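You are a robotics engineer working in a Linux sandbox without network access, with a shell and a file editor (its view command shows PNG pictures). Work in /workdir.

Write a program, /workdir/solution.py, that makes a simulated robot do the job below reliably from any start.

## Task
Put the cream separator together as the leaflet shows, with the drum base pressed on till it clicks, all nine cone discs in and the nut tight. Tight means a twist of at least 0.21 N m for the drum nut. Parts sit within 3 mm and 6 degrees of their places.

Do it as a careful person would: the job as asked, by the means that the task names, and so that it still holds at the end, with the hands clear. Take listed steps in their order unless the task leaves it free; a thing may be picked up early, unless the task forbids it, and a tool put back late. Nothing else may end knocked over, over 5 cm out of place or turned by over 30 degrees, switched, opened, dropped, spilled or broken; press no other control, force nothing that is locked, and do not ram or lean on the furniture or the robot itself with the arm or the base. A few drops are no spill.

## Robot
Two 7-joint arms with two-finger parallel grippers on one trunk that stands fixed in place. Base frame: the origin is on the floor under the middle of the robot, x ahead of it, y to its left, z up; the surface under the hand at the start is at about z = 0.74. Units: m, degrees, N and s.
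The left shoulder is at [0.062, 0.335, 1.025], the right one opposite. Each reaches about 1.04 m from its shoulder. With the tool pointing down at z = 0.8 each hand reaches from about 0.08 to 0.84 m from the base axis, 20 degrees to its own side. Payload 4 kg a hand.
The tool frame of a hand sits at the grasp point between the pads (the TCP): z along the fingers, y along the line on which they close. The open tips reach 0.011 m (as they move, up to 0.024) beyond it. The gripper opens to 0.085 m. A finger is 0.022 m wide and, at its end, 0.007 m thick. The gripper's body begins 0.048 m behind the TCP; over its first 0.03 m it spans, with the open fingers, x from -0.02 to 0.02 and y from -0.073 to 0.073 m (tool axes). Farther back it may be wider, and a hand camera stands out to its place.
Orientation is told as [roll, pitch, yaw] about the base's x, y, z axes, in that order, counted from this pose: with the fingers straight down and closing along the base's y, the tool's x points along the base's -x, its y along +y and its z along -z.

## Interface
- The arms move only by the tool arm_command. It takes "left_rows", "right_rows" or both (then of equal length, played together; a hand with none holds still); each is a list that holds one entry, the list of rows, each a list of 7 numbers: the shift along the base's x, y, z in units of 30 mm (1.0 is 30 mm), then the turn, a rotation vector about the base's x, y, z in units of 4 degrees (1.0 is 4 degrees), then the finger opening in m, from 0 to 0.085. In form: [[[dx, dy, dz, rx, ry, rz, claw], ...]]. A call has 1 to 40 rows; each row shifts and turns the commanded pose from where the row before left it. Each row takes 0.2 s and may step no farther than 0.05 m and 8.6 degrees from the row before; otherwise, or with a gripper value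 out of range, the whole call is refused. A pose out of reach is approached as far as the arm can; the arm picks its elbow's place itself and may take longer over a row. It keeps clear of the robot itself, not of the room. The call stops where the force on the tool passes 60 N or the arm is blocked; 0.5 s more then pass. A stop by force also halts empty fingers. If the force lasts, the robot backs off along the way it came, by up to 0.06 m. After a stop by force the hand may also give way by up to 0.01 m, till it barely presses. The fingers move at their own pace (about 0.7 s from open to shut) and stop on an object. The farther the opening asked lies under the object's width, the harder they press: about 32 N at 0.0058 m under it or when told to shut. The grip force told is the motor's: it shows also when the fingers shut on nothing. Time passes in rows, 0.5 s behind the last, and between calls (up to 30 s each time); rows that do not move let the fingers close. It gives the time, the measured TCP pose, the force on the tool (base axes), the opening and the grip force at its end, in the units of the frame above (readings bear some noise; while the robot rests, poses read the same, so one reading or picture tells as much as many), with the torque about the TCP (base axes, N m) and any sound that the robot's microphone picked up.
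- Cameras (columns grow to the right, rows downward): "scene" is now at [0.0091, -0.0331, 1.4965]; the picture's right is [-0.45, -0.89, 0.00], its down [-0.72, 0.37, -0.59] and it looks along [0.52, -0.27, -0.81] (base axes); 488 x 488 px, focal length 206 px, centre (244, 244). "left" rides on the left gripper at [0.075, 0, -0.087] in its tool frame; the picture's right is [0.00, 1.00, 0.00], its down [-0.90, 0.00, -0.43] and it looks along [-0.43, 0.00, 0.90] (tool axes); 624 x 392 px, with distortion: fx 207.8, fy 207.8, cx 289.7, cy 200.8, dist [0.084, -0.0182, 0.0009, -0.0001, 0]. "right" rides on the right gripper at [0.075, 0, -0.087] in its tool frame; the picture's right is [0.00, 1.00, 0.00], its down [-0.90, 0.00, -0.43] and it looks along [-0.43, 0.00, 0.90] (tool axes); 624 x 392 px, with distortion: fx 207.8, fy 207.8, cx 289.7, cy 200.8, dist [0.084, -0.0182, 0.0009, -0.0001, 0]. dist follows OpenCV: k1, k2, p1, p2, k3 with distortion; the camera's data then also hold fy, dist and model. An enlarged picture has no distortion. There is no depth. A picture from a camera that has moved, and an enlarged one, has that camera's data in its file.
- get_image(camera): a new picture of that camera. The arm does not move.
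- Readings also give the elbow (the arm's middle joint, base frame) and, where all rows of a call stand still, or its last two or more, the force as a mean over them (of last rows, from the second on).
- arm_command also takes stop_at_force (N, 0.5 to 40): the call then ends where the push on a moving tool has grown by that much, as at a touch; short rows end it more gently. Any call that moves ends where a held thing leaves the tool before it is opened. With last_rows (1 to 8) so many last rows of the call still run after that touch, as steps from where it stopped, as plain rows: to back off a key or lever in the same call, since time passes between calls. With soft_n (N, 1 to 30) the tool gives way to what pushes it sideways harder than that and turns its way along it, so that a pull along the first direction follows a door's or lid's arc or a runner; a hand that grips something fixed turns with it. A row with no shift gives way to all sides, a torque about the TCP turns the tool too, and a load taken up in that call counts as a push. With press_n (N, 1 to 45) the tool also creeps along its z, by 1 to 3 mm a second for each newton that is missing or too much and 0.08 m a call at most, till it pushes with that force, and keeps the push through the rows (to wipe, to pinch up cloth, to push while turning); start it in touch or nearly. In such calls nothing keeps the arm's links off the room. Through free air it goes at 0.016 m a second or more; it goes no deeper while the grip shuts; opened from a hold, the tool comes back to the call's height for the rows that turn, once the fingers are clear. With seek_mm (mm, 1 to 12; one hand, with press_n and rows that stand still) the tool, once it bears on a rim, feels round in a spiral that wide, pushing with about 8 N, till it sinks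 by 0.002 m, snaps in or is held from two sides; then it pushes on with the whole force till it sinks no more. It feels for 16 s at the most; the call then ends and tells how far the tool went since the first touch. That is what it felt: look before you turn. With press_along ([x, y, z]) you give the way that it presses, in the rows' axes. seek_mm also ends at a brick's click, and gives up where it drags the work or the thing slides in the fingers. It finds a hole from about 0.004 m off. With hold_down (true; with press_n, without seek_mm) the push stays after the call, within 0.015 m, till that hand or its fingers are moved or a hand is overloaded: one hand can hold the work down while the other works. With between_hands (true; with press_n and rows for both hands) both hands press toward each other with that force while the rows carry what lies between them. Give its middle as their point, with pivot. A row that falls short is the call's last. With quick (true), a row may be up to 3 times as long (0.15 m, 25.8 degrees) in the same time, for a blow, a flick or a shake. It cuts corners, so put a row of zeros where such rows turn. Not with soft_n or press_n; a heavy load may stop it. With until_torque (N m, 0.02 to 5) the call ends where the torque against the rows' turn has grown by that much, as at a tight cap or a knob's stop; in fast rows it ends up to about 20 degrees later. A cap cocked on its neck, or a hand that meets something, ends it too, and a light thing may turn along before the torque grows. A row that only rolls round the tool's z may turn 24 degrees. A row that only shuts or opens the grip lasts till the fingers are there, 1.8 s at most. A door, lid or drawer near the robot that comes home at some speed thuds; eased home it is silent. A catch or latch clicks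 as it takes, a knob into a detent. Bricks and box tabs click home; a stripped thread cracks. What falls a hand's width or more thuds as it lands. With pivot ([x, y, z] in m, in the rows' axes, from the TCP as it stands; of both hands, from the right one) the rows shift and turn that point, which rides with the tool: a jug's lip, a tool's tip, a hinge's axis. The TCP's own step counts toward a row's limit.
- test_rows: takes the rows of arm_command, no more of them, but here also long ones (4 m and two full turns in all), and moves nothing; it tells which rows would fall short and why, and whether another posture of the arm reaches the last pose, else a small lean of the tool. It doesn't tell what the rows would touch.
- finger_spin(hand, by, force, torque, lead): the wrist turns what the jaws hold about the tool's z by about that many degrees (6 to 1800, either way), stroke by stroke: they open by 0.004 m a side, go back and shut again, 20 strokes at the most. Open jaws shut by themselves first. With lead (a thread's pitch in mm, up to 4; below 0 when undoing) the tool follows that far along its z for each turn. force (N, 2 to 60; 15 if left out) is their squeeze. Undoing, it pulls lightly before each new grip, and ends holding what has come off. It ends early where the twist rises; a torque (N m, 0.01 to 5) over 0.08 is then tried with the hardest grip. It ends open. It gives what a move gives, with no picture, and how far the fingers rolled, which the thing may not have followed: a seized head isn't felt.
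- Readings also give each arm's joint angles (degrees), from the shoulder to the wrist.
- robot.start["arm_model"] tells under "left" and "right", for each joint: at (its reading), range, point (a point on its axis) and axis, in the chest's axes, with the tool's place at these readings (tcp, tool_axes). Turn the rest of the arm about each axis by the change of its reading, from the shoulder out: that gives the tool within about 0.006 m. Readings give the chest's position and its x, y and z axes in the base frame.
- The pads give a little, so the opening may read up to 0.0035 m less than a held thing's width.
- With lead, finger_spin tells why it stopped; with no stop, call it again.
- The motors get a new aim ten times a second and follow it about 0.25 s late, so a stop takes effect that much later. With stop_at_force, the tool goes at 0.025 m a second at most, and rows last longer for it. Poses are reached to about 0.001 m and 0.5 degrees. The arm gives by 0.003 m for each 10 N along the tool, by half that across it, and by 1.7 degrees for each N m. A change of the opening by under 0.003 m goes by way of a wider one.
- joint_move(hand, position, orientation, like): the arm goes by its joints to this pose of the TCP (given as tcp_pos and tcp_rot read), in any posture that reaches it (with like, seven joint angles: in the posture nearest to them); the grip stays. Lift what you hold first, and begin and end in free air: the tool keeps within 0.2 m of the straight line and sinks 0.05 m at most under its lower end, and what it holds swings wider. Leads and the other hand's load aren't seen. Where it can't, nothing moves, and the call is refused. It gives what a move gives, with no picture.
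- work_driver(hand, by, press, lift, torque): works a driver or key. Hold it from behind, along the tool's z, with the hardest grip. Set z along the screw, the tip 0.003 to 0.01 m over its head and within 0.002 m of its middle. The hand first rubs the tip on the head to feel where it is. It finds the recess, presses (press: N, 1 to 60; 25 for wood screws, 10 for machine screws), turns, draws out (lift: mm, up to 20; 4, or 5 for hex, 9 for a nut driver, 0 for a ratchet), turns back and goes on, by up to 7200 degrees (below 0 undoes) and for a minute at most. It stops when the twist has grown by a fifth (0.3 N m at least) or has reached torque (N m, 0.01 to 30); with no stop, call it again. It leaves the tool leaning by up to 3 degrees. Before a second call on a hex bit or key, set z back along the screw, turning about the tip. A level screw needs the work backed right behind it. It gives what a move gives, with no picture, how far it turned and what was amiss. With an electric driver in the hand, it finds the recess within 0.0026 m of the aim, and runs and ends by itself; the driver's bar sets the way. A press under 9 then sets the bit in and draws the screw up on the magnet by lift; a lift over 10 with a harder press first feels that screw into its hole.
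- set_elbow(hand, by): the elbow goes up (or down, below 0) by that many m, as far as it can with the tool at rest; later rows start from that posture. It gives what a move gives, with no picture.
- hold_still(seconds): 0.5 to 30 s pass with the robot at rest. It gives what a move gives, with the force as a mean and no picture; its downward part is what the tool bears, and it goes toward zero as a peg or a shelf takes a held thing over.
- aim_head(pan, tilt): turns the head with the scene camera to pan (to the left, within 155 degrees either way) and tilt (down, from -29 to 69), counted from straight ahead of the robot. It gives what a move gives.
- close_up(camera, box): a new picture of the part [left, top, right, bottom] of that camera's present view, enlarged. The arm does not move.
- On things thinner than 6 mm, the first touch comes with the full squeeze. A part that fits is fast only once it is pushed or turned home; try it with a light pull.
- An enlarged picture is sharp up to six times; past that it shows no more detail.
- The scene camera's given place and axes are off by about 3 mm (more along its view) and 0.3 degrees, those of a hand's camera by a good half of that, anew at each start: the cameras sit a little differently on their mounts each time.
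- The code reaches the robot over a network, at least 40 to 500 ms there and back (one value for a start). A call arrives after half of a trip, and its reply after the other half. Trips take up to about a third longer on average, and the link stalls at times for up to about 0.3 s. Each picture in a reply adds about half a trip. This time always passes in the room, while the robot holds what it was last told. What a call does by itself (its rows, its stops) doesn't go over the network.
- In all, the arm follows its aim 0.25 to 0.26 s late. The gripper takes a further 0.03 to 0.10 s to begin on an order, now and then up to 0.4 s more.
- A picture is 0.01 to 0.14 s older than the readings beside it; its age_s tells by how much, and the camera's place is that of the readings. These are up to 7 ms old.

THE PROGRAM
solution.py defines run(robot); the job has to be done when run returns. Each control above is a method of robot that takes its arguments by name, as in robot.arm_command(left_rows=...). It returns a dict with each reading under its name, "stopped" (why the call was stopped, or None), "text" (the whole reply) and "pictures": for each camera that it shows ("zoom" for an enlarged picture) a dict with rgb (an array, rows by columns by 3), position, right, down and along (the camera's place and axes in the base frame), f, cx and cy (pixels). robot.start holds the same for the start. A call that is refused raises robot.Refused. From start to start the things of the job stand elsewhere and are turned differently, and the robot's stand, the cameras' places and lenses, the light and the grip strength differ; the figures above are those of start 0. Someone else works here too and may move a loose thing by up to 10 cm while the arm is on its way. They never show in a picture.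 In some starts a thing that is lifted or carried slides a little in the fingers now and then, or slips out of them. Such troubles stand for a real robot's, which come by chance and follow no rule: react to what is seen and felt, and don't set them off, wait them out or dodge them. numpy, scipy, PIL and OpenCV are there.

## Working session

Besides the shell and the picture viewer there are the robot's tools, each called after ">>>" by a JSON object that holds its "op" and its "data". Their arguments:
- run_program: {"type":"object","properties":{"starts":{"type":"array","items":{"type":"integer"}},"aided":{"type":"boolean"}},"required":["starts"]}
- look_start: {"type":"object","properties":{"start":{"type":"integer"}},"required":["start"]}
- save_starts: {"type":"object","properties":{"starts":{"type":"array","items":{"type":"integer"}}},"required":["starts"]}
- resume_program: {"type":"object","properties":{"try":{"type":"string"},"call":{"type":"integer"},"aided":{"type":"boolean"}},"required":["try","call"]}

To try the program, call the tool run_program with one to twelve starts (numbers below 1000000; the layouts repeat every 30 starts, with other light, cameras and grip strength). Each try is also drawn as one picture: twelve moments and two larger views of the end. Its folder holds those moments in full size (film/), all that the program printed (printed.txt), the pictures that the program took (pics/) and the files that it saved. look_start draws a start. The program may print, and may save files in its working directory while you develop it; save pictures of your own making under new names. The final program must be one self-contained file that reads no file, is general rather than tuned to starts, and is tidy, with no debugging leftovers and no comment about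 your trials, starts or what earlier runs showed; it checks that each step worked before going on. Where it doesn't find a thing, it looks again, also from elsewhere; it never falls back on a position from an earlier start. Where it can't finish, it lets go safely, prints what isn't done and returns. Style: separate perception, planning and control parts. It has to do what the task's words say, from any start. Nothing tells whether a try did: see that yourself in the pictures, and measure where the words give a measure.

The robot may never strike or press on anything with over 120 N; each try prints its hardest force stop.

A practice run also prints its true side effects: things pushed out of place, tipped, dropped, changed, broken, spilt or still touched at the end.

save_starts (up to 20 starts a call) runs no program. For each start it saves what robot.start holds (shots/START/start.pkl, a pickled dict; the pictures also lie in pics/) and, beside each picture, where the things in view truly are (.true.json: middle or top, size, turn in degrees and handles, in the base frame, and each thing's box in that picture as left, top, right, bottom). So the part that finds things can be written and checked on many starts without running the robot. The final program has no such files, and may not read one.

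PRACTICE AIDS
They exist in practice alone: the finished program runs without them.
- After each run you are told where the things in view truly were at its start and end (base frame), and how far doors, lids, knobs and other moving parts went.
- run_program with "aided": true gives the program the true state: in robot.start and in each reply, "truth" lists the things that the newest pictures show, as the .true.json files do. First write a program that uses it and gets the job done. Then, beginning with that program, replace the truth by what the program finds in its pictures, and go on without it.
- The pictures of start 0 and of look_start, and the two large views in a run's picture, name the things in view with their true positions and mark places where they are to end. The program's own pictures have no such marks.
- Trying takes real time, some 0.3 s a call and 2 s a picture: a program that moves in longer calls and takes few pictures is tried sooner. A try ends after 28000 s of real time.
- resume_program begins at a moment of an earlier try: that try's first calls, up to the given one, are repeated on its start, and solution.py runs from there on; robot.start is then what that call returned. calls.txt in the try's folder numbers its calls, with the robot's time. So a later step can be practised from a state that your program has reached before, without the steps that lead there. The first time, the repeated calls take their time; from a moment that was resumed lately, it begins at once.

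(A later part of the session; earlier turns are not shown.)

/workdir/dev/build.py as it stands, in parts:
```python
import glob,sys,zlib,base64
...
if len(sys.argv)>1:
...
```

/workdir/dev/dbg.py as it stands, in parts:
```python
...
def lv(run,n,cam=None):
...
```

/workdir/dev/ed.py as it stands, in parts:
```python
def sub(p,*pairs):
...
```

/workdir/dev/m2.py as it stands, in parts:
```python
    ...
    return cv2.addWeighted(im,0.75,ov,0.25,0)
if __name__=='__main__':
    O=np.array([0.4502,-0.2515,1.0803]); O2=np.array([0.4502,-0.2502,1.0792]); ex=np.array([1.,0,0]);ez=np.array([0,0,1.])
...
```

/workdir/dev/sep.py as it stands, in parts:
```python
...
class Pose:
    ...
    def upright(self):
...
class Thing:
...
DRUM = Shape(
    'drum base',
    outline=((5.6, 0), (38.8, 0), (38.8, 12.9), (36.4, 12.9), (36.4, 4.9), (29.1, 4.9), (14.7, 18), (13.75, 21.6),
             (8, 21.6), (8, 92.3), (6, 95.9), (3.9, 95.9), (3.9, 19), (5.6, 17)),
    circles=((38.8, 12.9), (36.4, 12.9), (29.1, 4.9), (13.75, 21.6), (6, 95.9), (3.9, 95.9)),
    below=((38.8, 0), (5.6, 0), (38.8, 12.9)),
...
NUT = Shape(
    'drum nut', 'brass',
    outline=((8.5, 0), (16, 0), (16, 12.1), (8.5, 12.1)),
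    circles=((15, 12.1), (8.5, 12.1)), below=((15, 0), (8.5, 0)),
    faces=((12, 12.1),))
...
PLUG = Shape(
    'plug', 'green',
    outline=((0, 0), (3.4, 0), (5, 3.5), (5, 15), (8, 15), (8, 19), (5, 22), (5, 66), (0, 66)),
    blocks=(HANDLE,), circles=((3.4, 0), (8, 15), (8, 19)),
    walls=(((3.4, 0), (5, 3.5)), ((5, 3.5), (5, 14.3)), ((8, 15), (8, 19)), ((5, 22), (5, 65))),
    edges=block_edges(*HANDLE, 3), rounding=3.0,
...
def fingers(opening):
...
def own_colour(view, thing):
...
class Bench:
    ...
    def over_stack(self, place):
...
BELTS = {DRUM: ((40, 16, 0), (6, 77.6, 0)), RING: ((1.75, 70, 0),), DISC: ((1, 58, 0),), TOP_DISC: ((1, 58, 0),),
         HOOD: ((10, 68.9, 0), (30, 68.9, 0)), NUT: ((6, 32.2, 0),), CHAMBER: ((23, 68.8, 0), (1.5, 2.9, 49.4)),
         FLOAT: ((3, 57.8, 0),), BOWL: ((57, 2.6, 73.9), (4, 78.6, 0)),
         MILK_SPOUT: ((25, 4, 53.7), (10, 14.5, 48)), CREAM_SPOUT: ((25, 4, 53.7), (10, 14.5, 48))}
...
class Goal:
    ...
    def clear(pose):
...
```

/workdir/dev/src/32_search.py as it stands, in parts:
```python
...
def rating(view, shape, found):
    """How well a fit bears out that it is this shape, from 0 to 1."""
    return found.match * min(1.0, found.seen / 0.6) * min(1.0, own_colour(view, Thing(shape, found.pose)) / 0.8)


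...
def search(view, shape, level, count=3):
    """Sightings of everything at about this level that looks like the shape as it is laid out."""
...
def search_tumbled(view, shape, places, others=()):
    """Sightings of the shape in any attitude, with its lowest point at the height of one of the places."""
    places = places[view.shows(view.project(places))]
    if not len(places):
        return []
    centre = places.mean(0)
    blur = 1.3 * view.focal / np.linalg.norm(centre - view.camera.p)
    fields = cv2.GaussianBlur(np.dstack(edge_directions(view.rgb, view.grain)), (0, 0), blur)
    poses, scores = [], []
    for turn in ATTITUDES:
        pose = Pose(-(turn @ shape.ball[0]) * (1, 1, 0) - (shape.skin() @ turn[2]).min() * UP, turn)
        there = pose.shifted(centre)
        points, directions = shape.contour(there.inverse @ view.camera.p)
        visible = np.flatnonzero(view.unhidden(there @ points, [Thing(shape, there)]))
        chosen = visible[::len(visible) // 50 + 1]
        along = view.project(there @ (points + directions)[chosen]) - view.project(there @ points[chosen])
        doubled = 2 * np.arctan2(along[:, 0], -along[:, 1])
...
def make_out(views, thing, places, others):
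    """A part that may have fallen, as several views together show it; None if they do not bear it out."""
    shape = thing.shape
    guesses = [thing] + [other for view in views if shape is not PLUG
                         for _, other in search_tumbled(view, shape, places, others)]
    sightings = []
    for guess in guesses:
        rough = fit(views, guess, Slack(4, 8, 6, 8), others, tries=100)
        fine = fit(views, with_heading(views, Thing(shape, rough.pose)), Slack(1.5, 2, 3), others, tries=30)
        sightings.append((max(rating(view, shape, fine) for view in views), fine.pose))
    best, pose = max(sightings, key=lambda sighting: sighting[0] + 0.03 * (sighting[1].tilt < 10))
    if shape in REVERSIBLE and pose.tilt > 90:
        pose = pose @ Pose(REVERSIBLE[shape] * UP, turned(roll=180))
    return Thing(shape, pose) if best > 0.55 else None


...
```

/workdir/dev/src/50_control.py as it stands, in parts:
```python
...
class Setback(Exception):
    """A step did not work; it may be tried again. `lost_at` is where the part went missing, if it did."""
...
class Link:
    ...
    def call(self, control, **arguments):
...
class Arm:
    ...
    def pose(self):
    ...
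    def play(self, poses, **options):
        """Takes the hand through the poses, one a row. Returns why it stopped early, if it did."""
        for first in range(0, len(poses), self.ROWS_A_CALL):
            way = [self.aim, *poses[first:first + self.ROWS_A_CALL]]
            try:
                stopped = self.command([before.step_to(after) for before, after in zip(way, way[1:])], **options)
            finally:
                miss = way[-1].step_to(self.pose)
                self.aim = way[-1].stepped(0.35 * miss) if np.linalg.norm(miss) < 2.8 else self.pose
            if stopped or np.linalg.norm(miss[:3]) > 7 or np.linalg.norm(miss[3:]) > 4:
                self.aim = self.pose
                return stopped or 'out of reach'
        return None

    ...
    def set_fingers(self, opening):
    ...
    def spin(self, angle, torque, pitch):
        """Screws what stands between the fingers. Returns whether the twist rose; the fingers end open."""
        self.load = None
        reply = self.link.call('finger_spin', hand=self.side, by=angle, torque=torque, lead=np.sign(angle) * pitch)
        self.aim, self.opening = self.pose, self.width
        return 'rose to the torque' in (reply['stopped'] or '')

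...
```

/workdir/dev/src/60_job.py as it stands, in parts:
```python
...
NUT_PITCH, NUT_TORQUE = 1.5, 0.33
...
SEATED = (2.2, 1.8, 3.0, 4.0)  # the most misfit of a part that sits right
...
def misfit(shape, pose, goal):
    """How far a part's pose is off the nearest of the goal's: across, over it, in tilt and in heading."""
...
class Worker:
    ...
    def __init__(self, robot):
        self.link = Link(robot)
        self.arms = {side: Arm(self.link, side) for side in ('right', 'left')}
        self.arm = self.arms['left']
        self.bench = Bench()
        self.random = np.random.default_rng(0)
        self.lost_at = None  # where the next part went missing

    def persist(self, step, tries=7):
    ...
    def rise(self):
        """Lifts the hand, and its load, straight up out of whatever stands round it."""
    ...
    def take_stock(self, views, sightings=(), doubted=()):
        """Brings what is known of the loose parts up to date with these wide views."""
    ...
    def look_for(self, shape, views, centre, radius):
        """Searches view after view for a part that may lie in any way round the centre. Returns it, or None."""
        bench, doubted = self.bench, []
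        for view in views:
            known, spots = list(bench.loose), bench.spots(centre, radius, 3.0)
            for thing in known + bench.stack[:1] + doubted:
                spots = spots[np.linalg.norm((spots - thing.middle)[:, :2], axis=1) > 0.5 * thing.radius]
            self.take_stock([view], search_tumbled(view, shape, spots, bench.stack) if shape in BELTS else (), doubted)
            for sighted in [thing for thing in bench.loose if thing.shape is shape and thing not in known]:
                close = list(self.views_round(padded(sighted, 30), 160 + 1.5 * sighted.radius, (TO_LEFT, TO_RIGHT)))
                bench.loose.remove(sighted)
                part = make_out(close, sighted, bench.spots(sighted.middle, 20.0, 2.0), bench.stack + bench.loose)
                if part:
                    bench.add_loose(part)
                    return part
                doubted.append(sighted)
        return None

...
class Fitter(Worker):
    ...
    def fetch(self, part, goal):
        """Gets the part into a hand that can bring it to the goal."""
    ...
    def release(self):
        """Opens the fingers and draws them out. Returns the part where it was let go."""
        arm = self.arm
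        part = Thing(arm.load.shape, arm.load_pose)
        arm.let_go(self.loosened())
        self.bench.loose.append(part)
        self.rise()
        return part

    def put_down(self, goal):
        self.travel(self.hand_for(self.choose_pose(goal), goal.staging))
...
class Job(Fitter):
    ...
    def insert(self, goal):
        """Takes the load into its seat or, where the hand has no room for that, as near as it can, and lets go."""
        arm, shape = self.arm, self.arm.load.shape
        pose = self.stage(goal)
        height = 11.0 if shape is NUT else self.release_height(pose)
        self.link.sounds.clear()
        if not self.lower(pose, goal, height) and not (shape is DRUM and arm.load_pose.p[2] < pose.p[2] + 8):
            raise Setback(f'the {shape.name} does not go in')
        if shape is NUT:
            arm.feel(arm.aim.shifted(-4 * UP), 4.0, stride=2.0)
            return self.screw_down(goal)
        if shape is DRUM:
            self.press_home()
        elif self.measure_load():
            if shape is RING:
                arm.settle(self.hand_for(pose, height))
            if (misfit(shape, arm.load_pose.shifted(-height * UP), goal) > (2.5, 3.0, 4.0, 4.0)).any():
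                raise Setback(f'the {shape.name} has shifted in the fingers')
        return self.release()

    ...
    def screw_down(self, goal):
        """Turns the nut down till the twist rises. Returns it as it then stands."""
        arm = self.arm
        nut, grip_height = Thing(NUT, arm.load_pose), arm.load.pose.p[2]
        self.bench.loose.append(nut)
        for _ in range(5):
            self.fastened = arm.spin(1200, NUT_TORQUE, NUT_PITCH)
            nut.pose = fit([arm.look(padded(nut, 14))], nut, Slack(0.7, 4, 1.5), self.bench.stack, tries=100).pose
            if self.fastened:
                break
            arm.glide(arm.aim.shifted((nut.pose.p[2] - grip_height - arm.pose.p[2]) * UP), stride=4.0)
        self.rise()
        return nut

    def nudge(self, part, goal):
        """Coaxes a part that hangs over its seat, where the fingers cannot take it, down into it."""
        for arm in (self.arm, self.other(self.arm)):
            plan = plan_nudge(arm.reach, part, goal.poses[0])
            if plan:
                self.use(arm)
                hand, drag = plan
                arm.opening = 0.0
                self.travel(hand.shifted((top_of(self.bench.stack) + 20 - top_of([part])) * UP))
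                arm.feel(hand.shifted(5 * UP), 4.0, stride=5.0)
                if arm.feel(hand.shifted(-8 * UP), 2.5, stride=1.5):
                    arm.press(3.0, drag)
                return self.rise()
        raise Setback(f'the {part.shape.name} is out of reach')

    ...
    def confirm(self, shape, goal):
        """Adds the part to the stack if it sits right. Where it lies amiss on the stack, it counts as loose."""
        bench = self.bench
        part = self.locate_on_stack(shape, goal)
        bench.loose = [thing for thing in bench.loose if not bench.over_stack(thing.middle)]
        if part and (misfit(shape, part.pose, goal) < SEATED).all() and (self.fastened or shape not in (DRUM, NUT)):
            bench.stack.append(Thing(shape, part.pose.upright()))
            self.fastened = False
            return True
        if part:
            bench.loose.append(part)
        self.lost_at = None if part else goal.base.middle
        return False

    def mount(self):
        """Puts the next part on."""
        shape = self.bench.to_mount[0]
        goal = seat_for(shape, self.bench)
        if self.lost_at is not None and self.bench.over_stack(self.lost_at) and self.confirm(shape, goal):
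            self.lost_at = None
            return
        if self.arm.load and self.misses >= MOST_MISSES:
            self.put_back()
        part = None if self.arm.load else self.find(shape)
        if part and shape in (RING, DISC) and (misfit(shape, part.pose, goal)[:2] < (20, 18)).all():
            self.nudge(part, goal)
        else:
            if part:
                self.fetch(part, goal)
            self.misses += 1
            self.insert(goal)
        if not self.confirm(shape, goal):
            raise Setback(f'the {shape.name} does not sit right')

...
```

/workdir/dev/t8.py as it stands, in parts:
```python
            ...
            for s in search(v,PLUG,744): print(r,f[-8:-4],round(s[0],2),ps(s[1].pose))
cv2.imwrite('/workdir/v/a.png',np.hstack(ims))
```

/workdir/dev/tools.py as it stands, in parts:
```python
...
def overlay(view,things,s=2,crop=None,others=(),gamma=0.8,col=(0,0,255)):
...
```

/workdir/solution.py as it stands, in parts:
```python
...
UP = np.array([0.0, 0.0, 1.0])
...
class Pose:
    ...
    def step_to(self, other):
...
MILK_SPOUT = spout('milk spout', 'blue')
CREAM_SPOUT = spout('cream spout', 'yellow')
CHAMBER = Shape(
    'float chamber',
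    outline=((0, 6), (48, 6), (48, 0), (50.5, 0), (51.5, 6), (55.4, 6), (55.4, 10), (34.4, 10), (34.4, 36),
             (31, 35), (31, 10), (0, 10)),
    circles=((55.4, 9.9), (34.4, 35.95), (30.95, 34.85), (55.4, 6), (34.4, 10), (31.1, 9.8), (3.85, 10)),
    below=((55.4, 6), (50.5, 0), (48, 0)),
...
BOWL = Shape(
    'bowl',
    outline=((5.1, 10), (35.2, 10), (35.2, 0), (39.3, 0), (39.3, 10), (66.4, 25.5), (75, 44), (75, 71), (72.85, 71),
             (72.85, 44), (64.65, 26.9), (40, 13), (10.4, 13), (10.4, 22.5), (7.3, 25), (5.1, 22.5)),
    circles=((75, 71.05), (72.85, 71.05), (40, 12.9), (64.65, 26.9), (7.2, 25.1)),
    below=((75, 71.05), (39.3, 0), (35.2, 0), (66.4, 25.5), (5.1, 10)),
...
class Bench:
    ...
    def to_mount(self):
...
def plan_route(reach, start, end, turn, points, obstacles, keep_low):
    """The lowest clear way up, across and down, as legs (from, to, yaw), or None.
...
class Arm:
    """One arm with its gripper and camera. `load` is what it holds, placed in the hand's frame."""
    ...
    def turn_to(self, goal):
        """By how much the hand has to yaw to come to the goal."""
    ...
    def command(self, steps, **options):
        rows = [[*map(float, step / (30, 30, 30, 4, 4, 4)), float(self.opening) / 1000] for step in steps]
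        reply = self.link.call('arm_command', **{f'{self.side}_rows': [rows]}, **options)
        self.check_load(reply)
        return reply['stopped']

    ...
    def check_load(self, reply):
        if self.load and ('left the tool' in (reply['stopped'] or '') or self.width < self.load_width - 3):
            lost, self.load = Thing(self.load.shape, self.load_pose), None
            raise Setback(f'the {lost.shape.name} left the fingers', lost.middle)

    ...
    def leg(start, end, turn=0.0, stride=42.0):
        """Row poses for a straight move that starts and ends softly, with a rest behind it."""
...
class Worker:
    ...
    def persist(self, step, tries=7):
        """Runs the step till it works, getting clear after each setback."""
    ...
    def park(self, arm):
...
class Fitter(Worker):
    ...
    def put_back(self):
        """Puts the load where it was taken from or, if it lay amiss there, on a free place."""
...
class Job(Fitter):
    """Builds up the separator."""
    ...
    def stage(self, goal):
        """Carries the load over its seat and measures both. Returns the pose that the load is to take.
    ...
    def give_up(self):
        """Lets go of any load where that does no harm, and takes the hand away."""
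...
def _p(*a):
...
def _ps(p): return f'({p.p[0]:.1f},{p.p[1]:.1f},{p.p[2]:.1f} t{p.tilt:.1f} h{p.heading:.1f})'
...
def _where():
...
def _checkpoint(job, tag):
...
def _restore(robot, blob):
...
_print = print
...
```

```bash
cd /workdir/dev; cat ed.py; cat > e2.py <<'E'
from ed import *
sub('src/50_control.py',
 ("np.linalg.norm(miss[:3]) > 7 or","np.linalg.norm(miss[:3]) > 12 or"),
 ('''        """Screws what stands between the fingers. Returns whether the twist rose; the fingers end open."""''',
  '''        """Screws what stands between the fingers. Returns whether the twist rose.

        The fingers end open, unless they hold what has come off.
        """'''),
 ("lead=np.sign(angle) * pitch)\n        self.aim, self.opening = self.pose, self.width",
  "lead=pitch if angle > 0 else -pitch)\n        self.aim, self.opening = self.pose, self.width"),
 ("        reply = self.link.call('finger_spin', hand=self.side, by=angle, torque=torque, lead=pitch if angle > 0 else -pitch)\n",
  "        lead = pitch if angle > 0 else -pitch\n        reply = self.link.call('finger_spin', hand=self.side, by=angle, torque=torque, lead=lead)\n"),
)
sub('src/32_search.py',
 ('''    return found.match * min(1.0, found.seen / 0.6) * min(1.0, own_colour(view, Thing(shape, found.pose)) / 0.8)
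''','''    toppling = shape is PLUG and 5 < found.pose.tilt < 60
    colour = own_colour(view, Thing(shape, found.pose))
    return found.match * min(1.0, found.seen / 0.6) * min(1.0, colour / 0.8) * (0.7 if toppling else 1.0)
'''),
 ('''    guesses = [thing] + [other for view in views if shape is not PLUG
                         for _, other in search_tumbled(view, shape, places, others)]
''','''    guesses = [thing] + [other for view in views for _, other in search_tumbled(view, shape, places, others)]
'''),
 ('''    centre = places.mean(0)
    blur =''','''    centre = places.mean(0)
    if shape is PLUG:
        return search(view, shape, centre[2])
    blur ='''),
)
sub('src/60_job.py',
 ("            self.take_stock([view], search_tumbled(view, shape, spots, bench.stack) if shape in BELTS else (), doubted)\n",
  "            self.take_stock([view], search_tumbled(view, shape, spots, bench.stack), doubted)\n"),
 ("        self.lost_at = None  # where the next part went missing\n","        self.lost_at = None  # where the next part has to be looked for\n"),
 ('''        self.link.sounds.clear()
        if not self.lower''','''        self.link.sounds.clear()
        self.fastened = False
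        if not self.lower'''),
 ('''        self.bench.loose.append(part)
        self.rise()
        return part
''','''        self.bench.loose.append(part)
        self.lost_at = part.middle if self.bench.over_stack(part.middle) else None
        self.rise()
        return part
'''),
 ('''        self.bench.loose.append(nut)
        for _ in range(5):''','''        self.bench.loose.append(nut)
        self.lost_at = nut.middle
        for _ in range(5):'''),
 ('''    def nudge(self, part, goal):''','''    def unscrew(self):
        """Backs the nut in the fingers off its thread."""
        arm, nut, width = self.arm, self.arm.load, self.arm.width
        for _ in range(5):
            arm.spin(-1200, 2 * NUT_TORQUE, NUT_PITCH)
            if arm.width < width + 5:
                arm.set_fingers(width - 8)
                arm.load = nut
                return
        raise Setback('the drum nut does not come off', arm.pose.p)

    def nudge(self, part, goal):'''),
 ('''        if part and (misfit(shape, part.pose, goal) < SEATED).all() and (self.fastened or shape not in (DRUM, NUT)):
            bench.stack.append(Thing(shape, part.pose.upright()))
            self.fastened = False
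            return True
        if part:
            bench.loose.append(part)
        self.lost_at = None if part else goal.base.middle
        return False
''','''        self.lost_at = None if part else goal.base.middle
        if part and (misfit(shape, part.pose, goal) < SEATED).all() and (self.fastened or shape not in (DRUM, NUT)):
            bench.stack.append(Thing(shape, part.pose.upright()))
            self.fastened = False
            return True
        if part:
            bench.loose.append(part)
        return False
'''),
 ('''and self.confirm(shape, goal):
            self.lost_at = None
            return
''','''and self.confirm(shape, goal):
            return
'''),
 ('''            if part:
                self.fetch(part, goal)
''','''            if part:
                self.fetch(part, goal)
                if shape is NUT and (misfit(shape, self.origin, goal)[:2] < (4, 14)).all():
                    self.unscrew()
'''),
)
E
python3 e2.py; python3 build.py; python3 t8.py; cat x2.py
```

```text
def sub(p,*pairs):
    p='/workdir/dev/'+p; s=open(p).read()
    for a,b in pairs:
        assert s.count(a)>=1,a
        s=s.replace(a,b)
    open(p,'w').write(s)
def cut(p,start,end,new):
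    p='/workdir/dev/'+p; s=open(p).read(); a=s.index(start); b=s.index(end,a) if end else len(s)
    open(p,'w').write(s[:a]+new+s[b:])
020_start8 0010 0.88 (578.0,-727.1,744.0) tilt 0.3 hd -9.2
020_start8 0010 0.88 (578.3,-728.0,740.6) tilt 0.7 hd 168.4
020_start9 0009 0.75 (535.3,-424.4,746.6) tilt 88.1 hd -66.2
020_start9 0009 0.58 (549.6,-442.8,745.2) tilt 13.8 hd 44.4
def run(robot):
    try:
        if _STATE: job = _restore(robot, _STATE)
        else:
            job = Job(robot)
            job.persist(job.get_ready)
        for a in job.arms.values(): _p(a.side, np.round(a.camera.mount_error, 2).tolist())
        while job.bench.to_mount and len(job.bench.stack) - 1 < (_UPTO or 99):
            job.persist(job.mount)
        _checkpoint(job, 'end')
        job.park(job.arm)
    except Exception as e:
        _p(_tb.format_exc()); _print('FAILED', repr(e)); _pk.dump(_FITS, open('fits.pkl', 'wb'))
```

```bash
cd /workdir/dev; cat > drops.py <<'E'
# forced drops at a random point of the carry; parts that cannot be recovered are skipped
_D = dict(rng=None, tried=set(), p=0.6, upto=1.0)
_travel0 = Arm.travel
def _travel_drop(self, goal, obstacles):
    job = _JOB[0]
    if job is None or not self.load or 'stage' not in _where(): return _travel0(self, goal, obstacles)
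    if _D['rng'] is None: _D['rng'] = np.random.default_rng(int(abs(job.bench.stack[0].pose.p[1]) * 1000))
    key = len(ORDER) - len(job.bench.to_mount), len(ORDER)
    first = key not in _D['tried']; _D['tried'].add(key)
    if not first or _D['rng'].random() > _D['p']: return _travel0(self, goal, obstacles)
    legs = plan_route(self.reach, self.aim, goal, self.turn_to(goal), self.points, obstacles, True)
    strides = [20.0] + [42.0] * (len(legs) - 2) + [25.0]
    poses = [pose for leg, stride in zip(legs, strides) if leg[2] or np.linalg.norm(leg[0].step_to(leg[1])) > 0.1 for pose in self.leg(*leg, stride)]
    k = int(_D['rng'].integers(1, min(len(poses), 38)))
    way = [self.aim, *poses[:k + 2]]
    rows = [[*map(float, a.step_to(b) / (30, 30, 30, 4, 4, 4)), float(self.opening if i < k else min(self.width + 5, 85)) / 1000] for i, (a, b) in enumerate(zip(way, way[1:]))]
    _p('!! DROP', self.load.shape.name, 'row', k, 'of', len(poses), _ps(way[k] @ self.load.pose))
    self.opening = min(self.width + 5, 85)
    self.link.call('arm_command', **{f'{self.side}_rows': [rows]})
    self.aim = self.pose
    lost, self.load = Thing(self.load.shape, self.load_pose), None
    raise Setback(f'the {lost.shape.name} left the fingers', lost.middle)
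Arm.travel = _travel_drop
def _skip(job):
    global ORDER
    i = len(job.bench.stack) - 1; shape = ORDER[i]
    ORDER = ORDER[:i] + ORDER[i + 1:]
    extra = [t for t in job.bench.loose if t.shape is shape][job.bench.to_mount.count(shape):]
    job.bench.fixtures += extra; job.bench.loose = [t for t in job.bench.loose if t not in extra]; job.lost_at = None
class _Skipped(Exception): pass
_insert0 = Job.insert
def _insert_nonut(self, goal):
    if self.arm.load.shape is not NUT: return _insert0(self, goal)
    self.stage(goal); self.put_back(); raise _Skipped()
Job.insert = _insert_nonut
def run(robot):
    try:
        if _STATE: job = _restore(robot, _STATE)
        else:
            job = Job(robot)
            job.persist(job.get_ready)
        while job.bench.to_mount and len(job.bench.stack) - 1 < (_UPTO or 99):
            shape = job.bench.to_mount[0]
            try: job.persist(job.mount, tries=5)
            except _Skipped: _skip(job)
            except Exception as e:
                _p(_tb.format_exc() if not isinstance(e, Setback) else '', '!! GAVE UP', shape.name); _print('GAVE UP', shape.name, repr(e))
                if shape in (DRUM, MILK_SPOUT, CREAM_SPOUT, CHAMBER, BOWL): raise
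                job.give_up(); _skip(job)
        _checkpoint(job, 'end')
        job.park(job.arm)
    except Exception as e:
        _p(_tb.format_exc()); _print('FAILED', repr(e)); _pk.dump(_FITS, open('fits.pkl', 'wb'))
E
python3 build.py dev drops.py; python3 -c "import ast;ast.parse(open('/workdir/solution.py').read())"
```

```text
(no output)
```

>>> {"op": "run_program", "data": {"starts": [10,11]}}

```text
start 10: the program ran to its end; ended at 1389 s after 553 calls; force stops 0; side effects: none; picture: runs/021_start10/film.png
truly, at the start (base frame, m): separator base middle [0.564, -0.125, 0.794], turned -93.0 degrees; sealing ring middle [0.414, 0.275, 0.759], turned -90.0 degrees; cone disc middle [0.499, 0.275, 0.771], turned -90.0 degrees; cone disc middle [0.499, 0.187, 0.771], turned -90.0 degrees; cone disc middle [0.499, 0.099, 0.771], turned -90.0 degrees; cone disc middle [0.584, 0.275, 0.771], turned -90.0 degrees; cone disc middle [0.585, 0.187, 0.771], turned -90.0 degrees; cone disc middle [0.585, 0.099, 0.771], turned -90.0 degrees; cone disc middle [0.67, 0.275, 0.771], turned -90.0 degrees; cone disc middle [0.67, 0.187, 0.771], turned -90.0 degrees; cone disc middle [0.67, 0.099, 0.771], turned -90.0 degrees; top disc middle [0.67, 0.011, 0.779], turned -90.0 degrees; drum hood middle [0.414, 0.181, 0.785], turned 0.0 degrees; milk spout middle [0.385, -0.205, 0.762], turned 3.0 degrees; cream spout middle [0.405, -0.507, 0.764], turned 126.0 degrees; float chamber middle [0.686, -0.508, 0.766], turned 106.0 degrees
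truly, at the end (base frame, m): separator base middle [0.564, -0.125, 0.794], turned -93.0 degrees; sealing ring middle [0.565, -0.125, 0.808], turned -93.0 degrees; cone disc middle [0.564, -0.125, 0.848], turned -97.0 degrees; cone disc middle [0.565, -0.126, 0.836], turned -1.0 degrees; cone disc middle [0.565, -0.126, 0.824], turned -91.0 degrees; cone disc middle [0.565, -0.125, 0.844], turned -76.0 degrees; cone disc middle [0.565, -0.126, 0.832], turned -92.0 degrees; cone disc middle [0.565, -0.126, 0.82], turned -96.0 degrees; cone disc middle [0.565, -0.126, 0.852], turned -92.0 degrees; cone disc middle [0.565, -0.125, 0.84], turned -92.0 degrees; cone disc middle [0.566, -0.126, 0.828], turned -92.0 degrees; top disc middle [0.564, -0.125, 0.863], turned -95.0 degrees; drum hood middle [0.566, -0.125, 0.846], turned -4.0 degrees; milk spout middle [0.552, -0.107, 0.859], turned -143.0 degrees; cream spout middle [0.55, -0.144, 0.885], turned -43.0 degrees; float chamber middle [0.567, -0.126, 0.913], turned 103.0 degrees
Setback: the drum base left the fingers.
Setback: the cone disc left the fingers.
Setback: the cone disc left the fingers.
Setback: the cone disc left the fingers.
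Setback: the fingers missed the cone disc.
Setback: the fingers missed the cone disc.
Setback: the drum hood left the fingers.
Setback: the drum nut is not where it was.
Setback: the milk spout left the fingers.
Setback: the cream spout left the fingers.
Setback: the float left the fingers.
Setback: the fingers missed the bowl.
Setback: the plug left the fingers.

start 11: the program ran to its end; ended at 1791 s after 753 calls; force stops 0; side effects: separator disc6 is still touched; picture: runs/021_start11/film.png
truly, at the start (base frame, m): separator base middle [0.569, -0.285, 0.794], turned -97.0 degrees; sealing ring middle [0.431, 0.126, 0.759], turned -92.0 degrees; cone disc middle [0.516, 0.124, 0.771], turned -92.0 degrees; cone disc middle [0.513, 0.036, 0.771], turned -92.0 degrees; cone disc middle [0.511, -0.052, 0.771], turned -92.0 degrees; cone disc middle [0.602, 0.121, 0.771], turned -92.0 degrees; cone disc middle [0.599, 0.033, 0.771], turned -92.0 degrees; cone disc middle [0.596, -0.055, 0.771], turned -92.0 degrees; cone disc middle [0.687, 0.118, 0.771], turned -92.0 degrees; cone disc middle [0.684, 0.03, 0.771], turned -92.0 degrees; cone disc middle [0.681, -0.058, 0.771], turned -92.0 degrees; top disc middle [0.678, -0.146, 0.779], turned -92.0 degrees; drum hood middle [0.546, -0.142, 0.785], turned -161.0 degrees; milk spout middle [0.432, -0.459, 0.764], turned 0.0 degrees; cream spout middle [0.458, -0.691, 0.764], turned -12.0 degrees; float chamber middle [0.707, -0.632, 0.766], turned 21.0 degrees
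truly, at the end (base frame, m): separator base middle [0.569, -0.285, 0.794], turned -97.0 degrees; sealing ring middle [0.569, -0.285, 0.808], turned -97.0 degrees; cone disc middle [0.517, 0.123, 0.771], turned -94.0 degrees; cone disc middle [0.514, 0.035, 0.771], turned -86.0 degrees; cone disc middle [0.559, -0.257, 0.846], turned -86.0 degrees; cone disc middle [0.602, 0.121, 0.771], turned -91.0 degrees; cone disc middle [0.45, -0.015, 0.755], turned -78.0 degrees; cone disc middle [0.569, -0.285, 0.82], turned -90.0 degrees; cone disc middle [0.294, 0.656, 1.146], turned 168.0 degrees; cone disc middle [0.684, 0.032, 0.771], turned -91.0 degrees; cone disc middle [0.51, -0.525, 0.755], turned 0.0 degrees; top disc middle [0.678, -0.146, 0.779], turned -92.0 degrees; drum hood middle [0.546, -0.141, 0.785], turned -161.0 degrees; milk spout middle [0.432, -0.459, 0.764], turned 0.0 degrees; cream spout middle [0.458, -0.691, 0.764], turned -12.0 degrees; float chamber middle [0.707, -0.632, 0.766], turned 21.0 degrees
does not go in.
Setback: the cone disc does not go in.
GAVE UP cone disc Setback('the cone disc does not go in')
Setback: the cone disc does not go in.
Setback: the cone disc does not go in.
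Setback: the cone disc does not go in.
Setback: the cone disc does not go in.
Setback: the cone disc does not go in.
GAVE UP cone disc Setback('the cone disc does not go in')
Setback: the cone disc left the fingers.
Setback: the cone disc does not go in.
Setback: the cone disc does not go in.
Setback: the cone disc left the fingers.
Setback: the cone disc does not go in.
GAVE UP cone disc Setback('the cone disc does not go in')
Setback: the cone disc left the fingers.
Setback: the cone disc does not go in.
Setback: the cone disc does not go in.
Setback: there is no place for the cone disc.
Setback: there is no place for the cone disc.
GAVE UP cone disc Setback('there is no place for the cone disc')
Setback: there is no place for the cone disc.
Setback: there is no place for the cone disc.
Setback: there is no place for the cone disc.
Setback: there is no place for the cone disc.
Setback: there is no place for the cone disc.
Setback: there is no place for the cone disc.
Setback: there is no place for the cone disc.
GAVE UP top disc Setback('there is no place for the cone disc')
Setback: there is no place for the cone disc.
Setback: there is no place for the cone disc.
Setback: there is no place for the cone disc.
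Setback: there is no place for the cone disc.
Setback: there is no place for the cone disc.
Setback: there is no place for the cone disc.
Setback: there is no place for the cone disc.
GAVE UP drum hood Setback('there is no place for the cone disc')
Setback: there is no place for the cone disc.
Setback: there is no place for the cone disc.
Setback: there is no place for the cone disc.
Setback: there is no place for the cone disc.
Setback: there is no place for the cone disc.
Setback: there is no place for the cone disc.
Setback: there is no place for the cone disc.
GAVE UP drum nut Setback('there is no place for the cone disc')
Setback: there is no place for the cone disc.
Setback: there is no place for the cone disc.
Setback: there is no place for the cone disc.
Setback: there is no place for the cone disc.
Setback: there is no place for the cone disc.
Setback: there is no place for the cone disc.
Setback: there is no place for the cone disc.
GAVE UP milk spout Setback('there is no place for the cone disc')
FAILED Setback('there is no place for the cone disc')
```

```bash
cd /workdir/runs; grep -E '!!|## placed' 021_start10/log.txt | cut -c1-110; echo; grep -n -E '!!|## placed|checkp' 021_start11/log.txt | cut -c1-110 | head -70
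```

```text
!! DROP drum base row 3 of 22 (372.1,-50.4,766.1 t8.4 h-0.9)
!! Setback: the drum base left the fingers.
## placed drum base (0.0,0.2,60.7 t0.0 h0.0) right
## placed sealing ring (-0.3,-0.2,66.6 t0.0 h0.0) right
## placed cone disc (-0.5,0.6,74.3 t0.0 h0.0) right
## placed cone disc (0.0,0.2,78.0 t0.0 h0.0) right
## placed cone disc (-0.4,-0.1,82.0 t0.0 h0.0) right
## placed cone disc (0.1,0.4,86.1 t0.0 h-0.0) right
!! DROP cone disc row 23 of 29 (548.5,-48.4,918.6 t0.0 h-3.4)
!! Setback: the cone disc left the fingers.
!! Setback: the cone disc left the fingers.
## placed cone disc (-0.6,-0.0,90.1 t0.0 h-0.0) right
## placed cone disc (-0.1,-0.1,94.1 t0.0 h0.0) left
!! DROP cone disc row 22 of 30 (569.9,-21.3,918.6 t0.0 h-3.4)
!! Setback: the cone disc left the fingers.
!! Setback: the fingers missed the cone disc.
!! Setback: the fingers missed the cone disc.
## placed cone disc (-0.1,-0.2,97.9 t0.0 h-0.0) right
## placed cone disc (-0.1,0.4,102.5 t0.0 h0.0) left
## placed cone disc (0.2,-0.0,106.1 t0.0 h-0.0) left
## placed top disc (0.5,0.5,109.5 t0.0 h-0.0) left
!! DROP drum hood row 7 of 29 (426.4,154.5,798.3 t0.1 h-0.6)
!! Setback: the drum hood left the fingers.
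## placed drum hood (-0.7,-0.2,69.8 t0.0 h0.0) right
!! Setback: the drum nut is not where it was.
!! DROP milk spout row 18 of 52 (371.8,-159.7,853.9 t4.0 h-116.1)
!! Setback: the milk spout left the fingers.
## placed milk spout (-0.8,0.2,102.7 t0.0 h-50.2) right
!! DROP cream spout row 14 of 58 (396.7,-515.7,839.0 t0.1 h51.0)
!! Setback: the cream spout left the fingers.
## placed cream spout (-1.4,0.7,128.9 t0.0 h50.7) right
## placed float chamber (-1.5,0.8,154.7 t0.0 h-0.0) right
!! DROP float row 15 of 25 (491.0,3.7,952.7 t0.0 h-3.3)
!! Setback: the float left the fingers.
## placed float (-1.3,0.8,165.0 t0.0 h0.0) right
!! Setback: the fingers missed the bowl.
## placed bowl (-1.9,1.2,181.6 t0.0 h-0.0) right
!! DROP plug row 28 of 58 (561.1,-478.3,1076.9 t92.0 h-104.9)
!! Setback: the plug left the fingers.
## placed plug (-1.9,1.2,191.1 t0.0 h-0.8) right

42:== checkpoint 32 drum base
46:!! Setback: the drum base is not where it was.
48:== checkpoint 36 drum base
102:## placed drum base (0.1,0.2,61.1 t0.0 h0.0) right
103:== checkpoint 60 sealing ring
124:## placed sealing ring (-0.3,0.2,66.8 t0.0 h-0.0) right
125:== checkpoint 78 cone disc
144:## placed cone disc (0.1,-0.0,74.3 t0.0 h0.0) right
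145:== checkpoint 93 cone disc
151:!! DROP cone disc row 22 of 27 (556.8,-236.7,919.0 t0.0 h-7.3)
153:!! Setback: the cone disc left the fingers.
156:== checkpoint 101 cone disc
231:!! Setback: the cone disc is not where it was.
232:== checkpoint 123 cone disc
298:!! Setback: the cone disc does not go in.
300:== checkpoint 142 cone disc
310:!! Setback: the cone disc does not go in.
312:== checkpoint 150 cone disc
334:!! Setback: the cone disc does not go in.
335: !! GAVE UP cone disc
345:== checkpoint 179 cone disc
360:!! Setback: the cone disc does not go in.
362:== checkpoint 192 cone disc
372:!! Setback: the cone disc does not go in.
374:== checkpoint 200 cone disc
397:!! Setback: the cone disc does not go in.
399:== checkpoint 221 cone disc
411:!! Setback: the cone disc does not go in.
413:== checkpoint 231 cone disc
435:!! Setback: the cone disc does not go in.
436: !! GAVE UP cone disc
446:== checkpoint 259 cone disc
463:!! Setback: the cone disc does not go in.
465:== checkpoint 274 cone disc
476:!! Setback: the cone disc does not go in.
478:== checkpoint 283 cone disc
501:!! Setback: the cone disc does not go in.
503:== checkpoint 304 cone disc
512:!! Setback: the cone disc does not go in.
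514:== checkpoint 312 cone disc
538:!! Setback: the cone disc does not go in.
539: !! GAVE UP cone disc
550:== checkpoint 343 cone disc
557:!! DROP cone disc row 4 of 30 (512.7,35.5,813.6 t0.4 h-0.0)
559:!! Setback: the cone disc left the fingers.
561:== checkpoint 351 cone disc
602:!! Setback: the cone disc does not go in.
604:== checkpoint 370 cone disc
616:!! Setback: the cone disc does not go in.
618:== checkpoint 380 cone disc
643:!! Setback: the cone disc does not go in.
645:== checkpoint 403 cone disc
655:!! Setback: the cone disc does not go in.
656: !! GAVE UP cone disc
666:== checkpoint 419 cone disc
682:!! Setback: the cone disc does not go in.
684:== checkpoint 433 cone disc
694:!! Setback: the cone disc does not go in.
696:== checkpoint 441 cone disc
719:!! Setback: the cone disc does not go in.
721:== checkpoint 462 cone disc
733:!! Setback: the cone disc does not go in.
735:== checkpoint 472 cone disc
761:!! Setback: the cone disc does not go in.
762: !! GAVE UP cone disc
775:== checkpoint 507 cone disc
791:!! Setback: the cone disc does not go in.
793:== checkpoint 521 cone disc
804:!! Setback: the cone disc does not go in.
806:== checkpoint 530 cone disc
```

```bash
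cd /workdir/runs; sed -n '151,300p' 021_start11/log.txt | grep -v 'fit bear_out\|fit make_out\|still_there' | sed -E 's/ +/ /g; s/\[ /[/g' | cut -c1-170 | head -70; cd ../dev; cat > mv.py <<'E'
from dbg import *
def mv(run,ns,out='/workdir/v/a.png',w=470,cols=3,things=None):
    ims=[]
    for n in ns:
        v=lv(run,n); im=overlay(v,things or [],s=1); im=cv2.resize(im,(w,int(w*im.shape[0]/im.shape[1])),interpolation=cv2.INTER_AREA); cv2.putText(im,str(n),(4,16),0,.5,(0,255,255),1); ims.append(im)
    h=max(i.shape[0] for i in ims); ims=[cv2.copyMakeBorder(i,0,h-i.shape[0],0,0,0) for i in ims]
    while len(ims)%cols: ims.append(ims[0]*0)
    cv2.imwrite(out,np.vstack([np.hstack(ims[i:i+cols]) for i in range(0,len(ims),cols)]))
if __name__=='__main__':
    run=sys.argv[1]; a,b=map(int,sys.argv[2:4]); ns=[int(f[-8:-4]) for f in sorted(glob.glob(f'/workdir/runs/{run}/view*.pkl'))]
    mv(run,[n for n in ns if a<=n<=b])
E
python3 mv.py 021_start11 101 126
```

```text
!! DROP cone disc row 22 of 27 (556.8,-236.7,919.0 t0.0 h-7.3)
99 290s st>mount>insert>stage>travel r [566.4 -272.3 929.4] [0 0 143] F [0.1 0.2 0. ] w62.3 q [-2 83 1 64 -44] 
!! Setback: the cone disc left the fingers.
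100 291s et_clear>set_fingers>command r [566.5 -271.6 929.5] [0 0 143] F [-0.3 0.2 -0.1] w66.5 q [-2 83 1 64 -45] 
101 292s get_clear>rise>glide>command r [566.4 -271.6 934.1] [0 0 143] F [-0.2 -0.1 -0.2] w66.5 q [-2 83 1 64 -44] 
== checkpoint 101 cone disc
102 293s on_stack>set_fingers>command r [566.4 -271.6 934.1] [0 0 143] F [0.2 -0.5 1. ] w85.2 q [-2 83 1 65 -44] 
 fit locate_on_stack [103] cone disc (569.3,-285.6,814.8 t0.2 h172.7) step [0.1 0.1 -3.4 0.2 -0.1 -0. ] m0.79 s0.81
104 295s to_see>travel>travel>command r [543.9 -272.1 930.2] [0 0 150] F [0.8 0.5 -0.2] w85.2 q [-4 88 2 61 -39] 
 fit locate_on_stack [103, 105] cone disc (569.4,-285.6,814.9 t0.4 h172.7) step [0.2 0.1 -3.3 0.3 -0.2 -0. ] m0.79 s0.81
106 302s to_see>travel>travel>command r [457.5 -329. 898.5] [0 0 -90] F [0.8 -0.4 0.9] w85.2 q [-34 108 19 51 72] 
 fit locate_on_stack [103, 105, 107] cone disc (569.2,-285.6,813.9 t0.2 h172.7) step [-0.1 0.1 -4.3 -0.1 -0.1 -0. ] m0.74 s0.82
108 307s to_see>travel>travel>command r [640.6 -187.4 897.6] [0 0 -15] F [-0.3 0.4 1.4] w85.2 q [-46 63 36 77 130] 
109 309s ee>travel>travel>raise_elbow set_elbow r [640.2 -187.4 897.9] [0 0 -15] F [0. 0.3 -0.2] w85.2 q [-23 64 17 71 140] {'by': 0.03388300211399178} 
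 fit locate_on_stack [103, 105, 107, 110] cone disc (569.2,-285.6,814.0 t0.1 h172.7) step [-0.1 0.1 -4.3 -0.1 -0. -0. ] m0.69 s0.82
 fit locate_on_stack [103, 105, 107, 110] cone disc (569.2,-285.6,813.9 t0.1 h172.7) step [-0.1 0.1 -4.3 -0.1 -0. -0. ] m0.68 s0.82
 fit locate_on_stack [103, 105, 107, 110] cone disc (569.2,-285.6,813.9 t0.1 h172.7) step [-0.1 0.1 -14.3 -0.1 -0. 0. ] m0.69 s0.82
 fit locate_on_stack [103, 105, 107, 110] cone disc (570.5,-287.1,827.4 t3.1 h172.7) step [1.3 -1.5 -15.8 -0.6 3.1 -0. ] m0.33 s0.81
 fit locate_on_stack [103, 105, 107, 110] cone disc (563.7,-286.0,884.5 t3.6 h172.7) step [-5.6 -0.3 -1.7 -2.7 2.3 0.1] m0.13 s0.67
 fit locate_on_stack [103, 105, 107, 110] cone disc (569.2,-285.6,813.9 t0.1 h172.7) step [-0. -0. -0. -0. -0. 0.] m0.68 s0.82
111 316s to_see>travel>travel>command r [561.3 -274.9 1021.8] [0 0 -60] F [0.7 -0.1 -0.3] w85.2 q [-16 74 8 78 108] 
113 329s to_see>travel>travel>command r [609.1 -73.5 960.9] [0 0 165] F [-0.5 -0.5 0.1] w85.2 q [13 55 -10 81 -34] 
115 342s to_see>travel>travel>command r [350.6 -271.4 955.8] [0 -15 75] F [-0.8 0.6 0.9] w85.2 q [32 125 -20 52 -87] 
117 359s to_see>travel>travel>command r [686.4 -186.3 954.8] [0 0 -65] F [0.1 -0.3 -0.9] w85.2 q [-12 43 10 86 97] 
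118 362s to_see>travel>travel>command r [694.6 -184.7 849.8] [0 0 -60] F [-0.6 0.4 -0.2] w85.2 q [-11 51 10 73 102] 
120 369s to_see>travel>travel>command r [703.3 -190.8 849.6] [0 0 165] F [-0.1 0.9 0.3] w85.2 q [15 49 -13 74 -20] 
122 376s to_see>travel>travel>command r [705.7 -68.4 842.8] [0 15 -180] F [0.1 -0.2 -0.2] w85.2 q [17 62 -10 52 -19] 
 fit measure [123] cone disc (760.0,-69.7,765.0 t59.4 h13.5) step [4.7 -0.3 -0. 0. -0.8 0.1] m0.20 s0.85
!! Setback: the cone disc is not where it was.
== checkpoint 123 cone disc
124 380s to_see>travel>travel>command r [700.2 -69.7 1015.3] [0 15 -180] F [0.5 0.4 0.7] w85.2 q [18 45 -8 76 -20] 
126 394s to_see>travel>travel>command r [581.2 -187.5 960. ] [0 0 -60] F [-0.2 0.7 -0.2] w85.2 q [-11 73 6 72 100] 
128 410s to_see>travel>travel>command r [596.1 -214.1 957.3] [0 -15 120] F [-0.7 -0.6 0.8] w85.2 q [27 66 -31 86 -50] 
130 423s ine_up>travel>travel>command r [680.3 -60.9 843.8] [0 0 120] F [0.1 1.1 0.1] w72.4 q [29 42 -26 79 -73] 
 fit measure [131] cone disc (680.9,-58.4,765.1 t0.1 h0.0) step [0.7 1.8 0.8 -0.3 -0.1 -0. ] m1.00 s1.00
132 424s tch>take>grasp>glide>command r [680.9 -60.4 830.8] [0 0 120] F [-0.8 0. 0.3] w72.4 q [31 44 -28 78 -72] 
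133 427s etch>take>grasp>feel>command r [681. -57. 775.3] [0 0 120] F [0.5 -0.2 0.7] w72.4 q [30 46 -28 72 -72] {'stop_at_force': 5.0} 
134 429s ke>grasp>set_fingers>command r [681.2 -56.6 775.4] [0 0 120] F [0.9 0.4 0.7] w57.7 q [29 46 -28 72 -72] 
135 435s >stage>travel>travel>command r [569.9 -284.2 930.1] [0 0 128] F [0.9 -0.1 -0.1] w57.7 q [31 84 -19 67 -42] 
 fit measure_load [136] cone disc (569.6,-284.7,919.8 t0.5 h7.7) step [-0.1 1.3 -0. 0.3 -0.2 -0. ] m0.83 s1.00
 fit measure_load [136] cone disc (569.6,-284.6,919.7 t0.6 h7.7) step [-0.1 1.3 -0.1 0.4 -0.2 -0. ] m0.84 s1.00
 fit follow_stack [136] drum base (568.9,-285.4,801.1 t0.0 h172.7) step [-0.3 0.3 -0. -0. -0. -0. ] m0.79 s0.57
137 436s t>insert>stage>glide>command r [568.8 -284.7 929.8] [0 0 128] F [-0.3 -0.2 0.1] w57.7 q [31 84 -19 67 -42] 
138 438s nt>insert>lower>feel>command r [569. -284.8 900.2] [0 0 128] F [-0.3 0.5 0. ] w57.7 q [32 86 -21 63 -40] {'stop_at_force': 4.0} 
139 443s nt>insert>lower>feel>command r [568.8 -284.6 861. ] [0 0 128] F [0.1 -0.8 0.1] w57.7 q [30 89 -22 57 -39] {'stop_at_force': 4.0} stopped in row 18 (right hand): 
140 444s nt>insert>lower>feel>command r [569. -284.5 860.8] [0 0 128] F [-0.2 -0.3 1. ] w57.7 q [30 89 -22 57 -39] {'stop_at_force': 6.0} stopped in row 3 (right hand): T
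141 445s nt>insert>lower>feel>command r [568.8 -284.5 860.1] [0 0 128] F [-0.4 -0.2 1.8] w57.7 q [30 89 -22 57 -39] {'stop_at_force': 8.0} stopped in row 4 (right hand): 
!! Setback: the cone disc does not go in.
142 448s get_clear>rise>glide>command r [569.2 -284.6 937.2] [0 0 128] F [-0.5 -0.3 -0.7] w57.7 q [32 83 -19 68 -42] 
== checkpoint 142 cone disc
```

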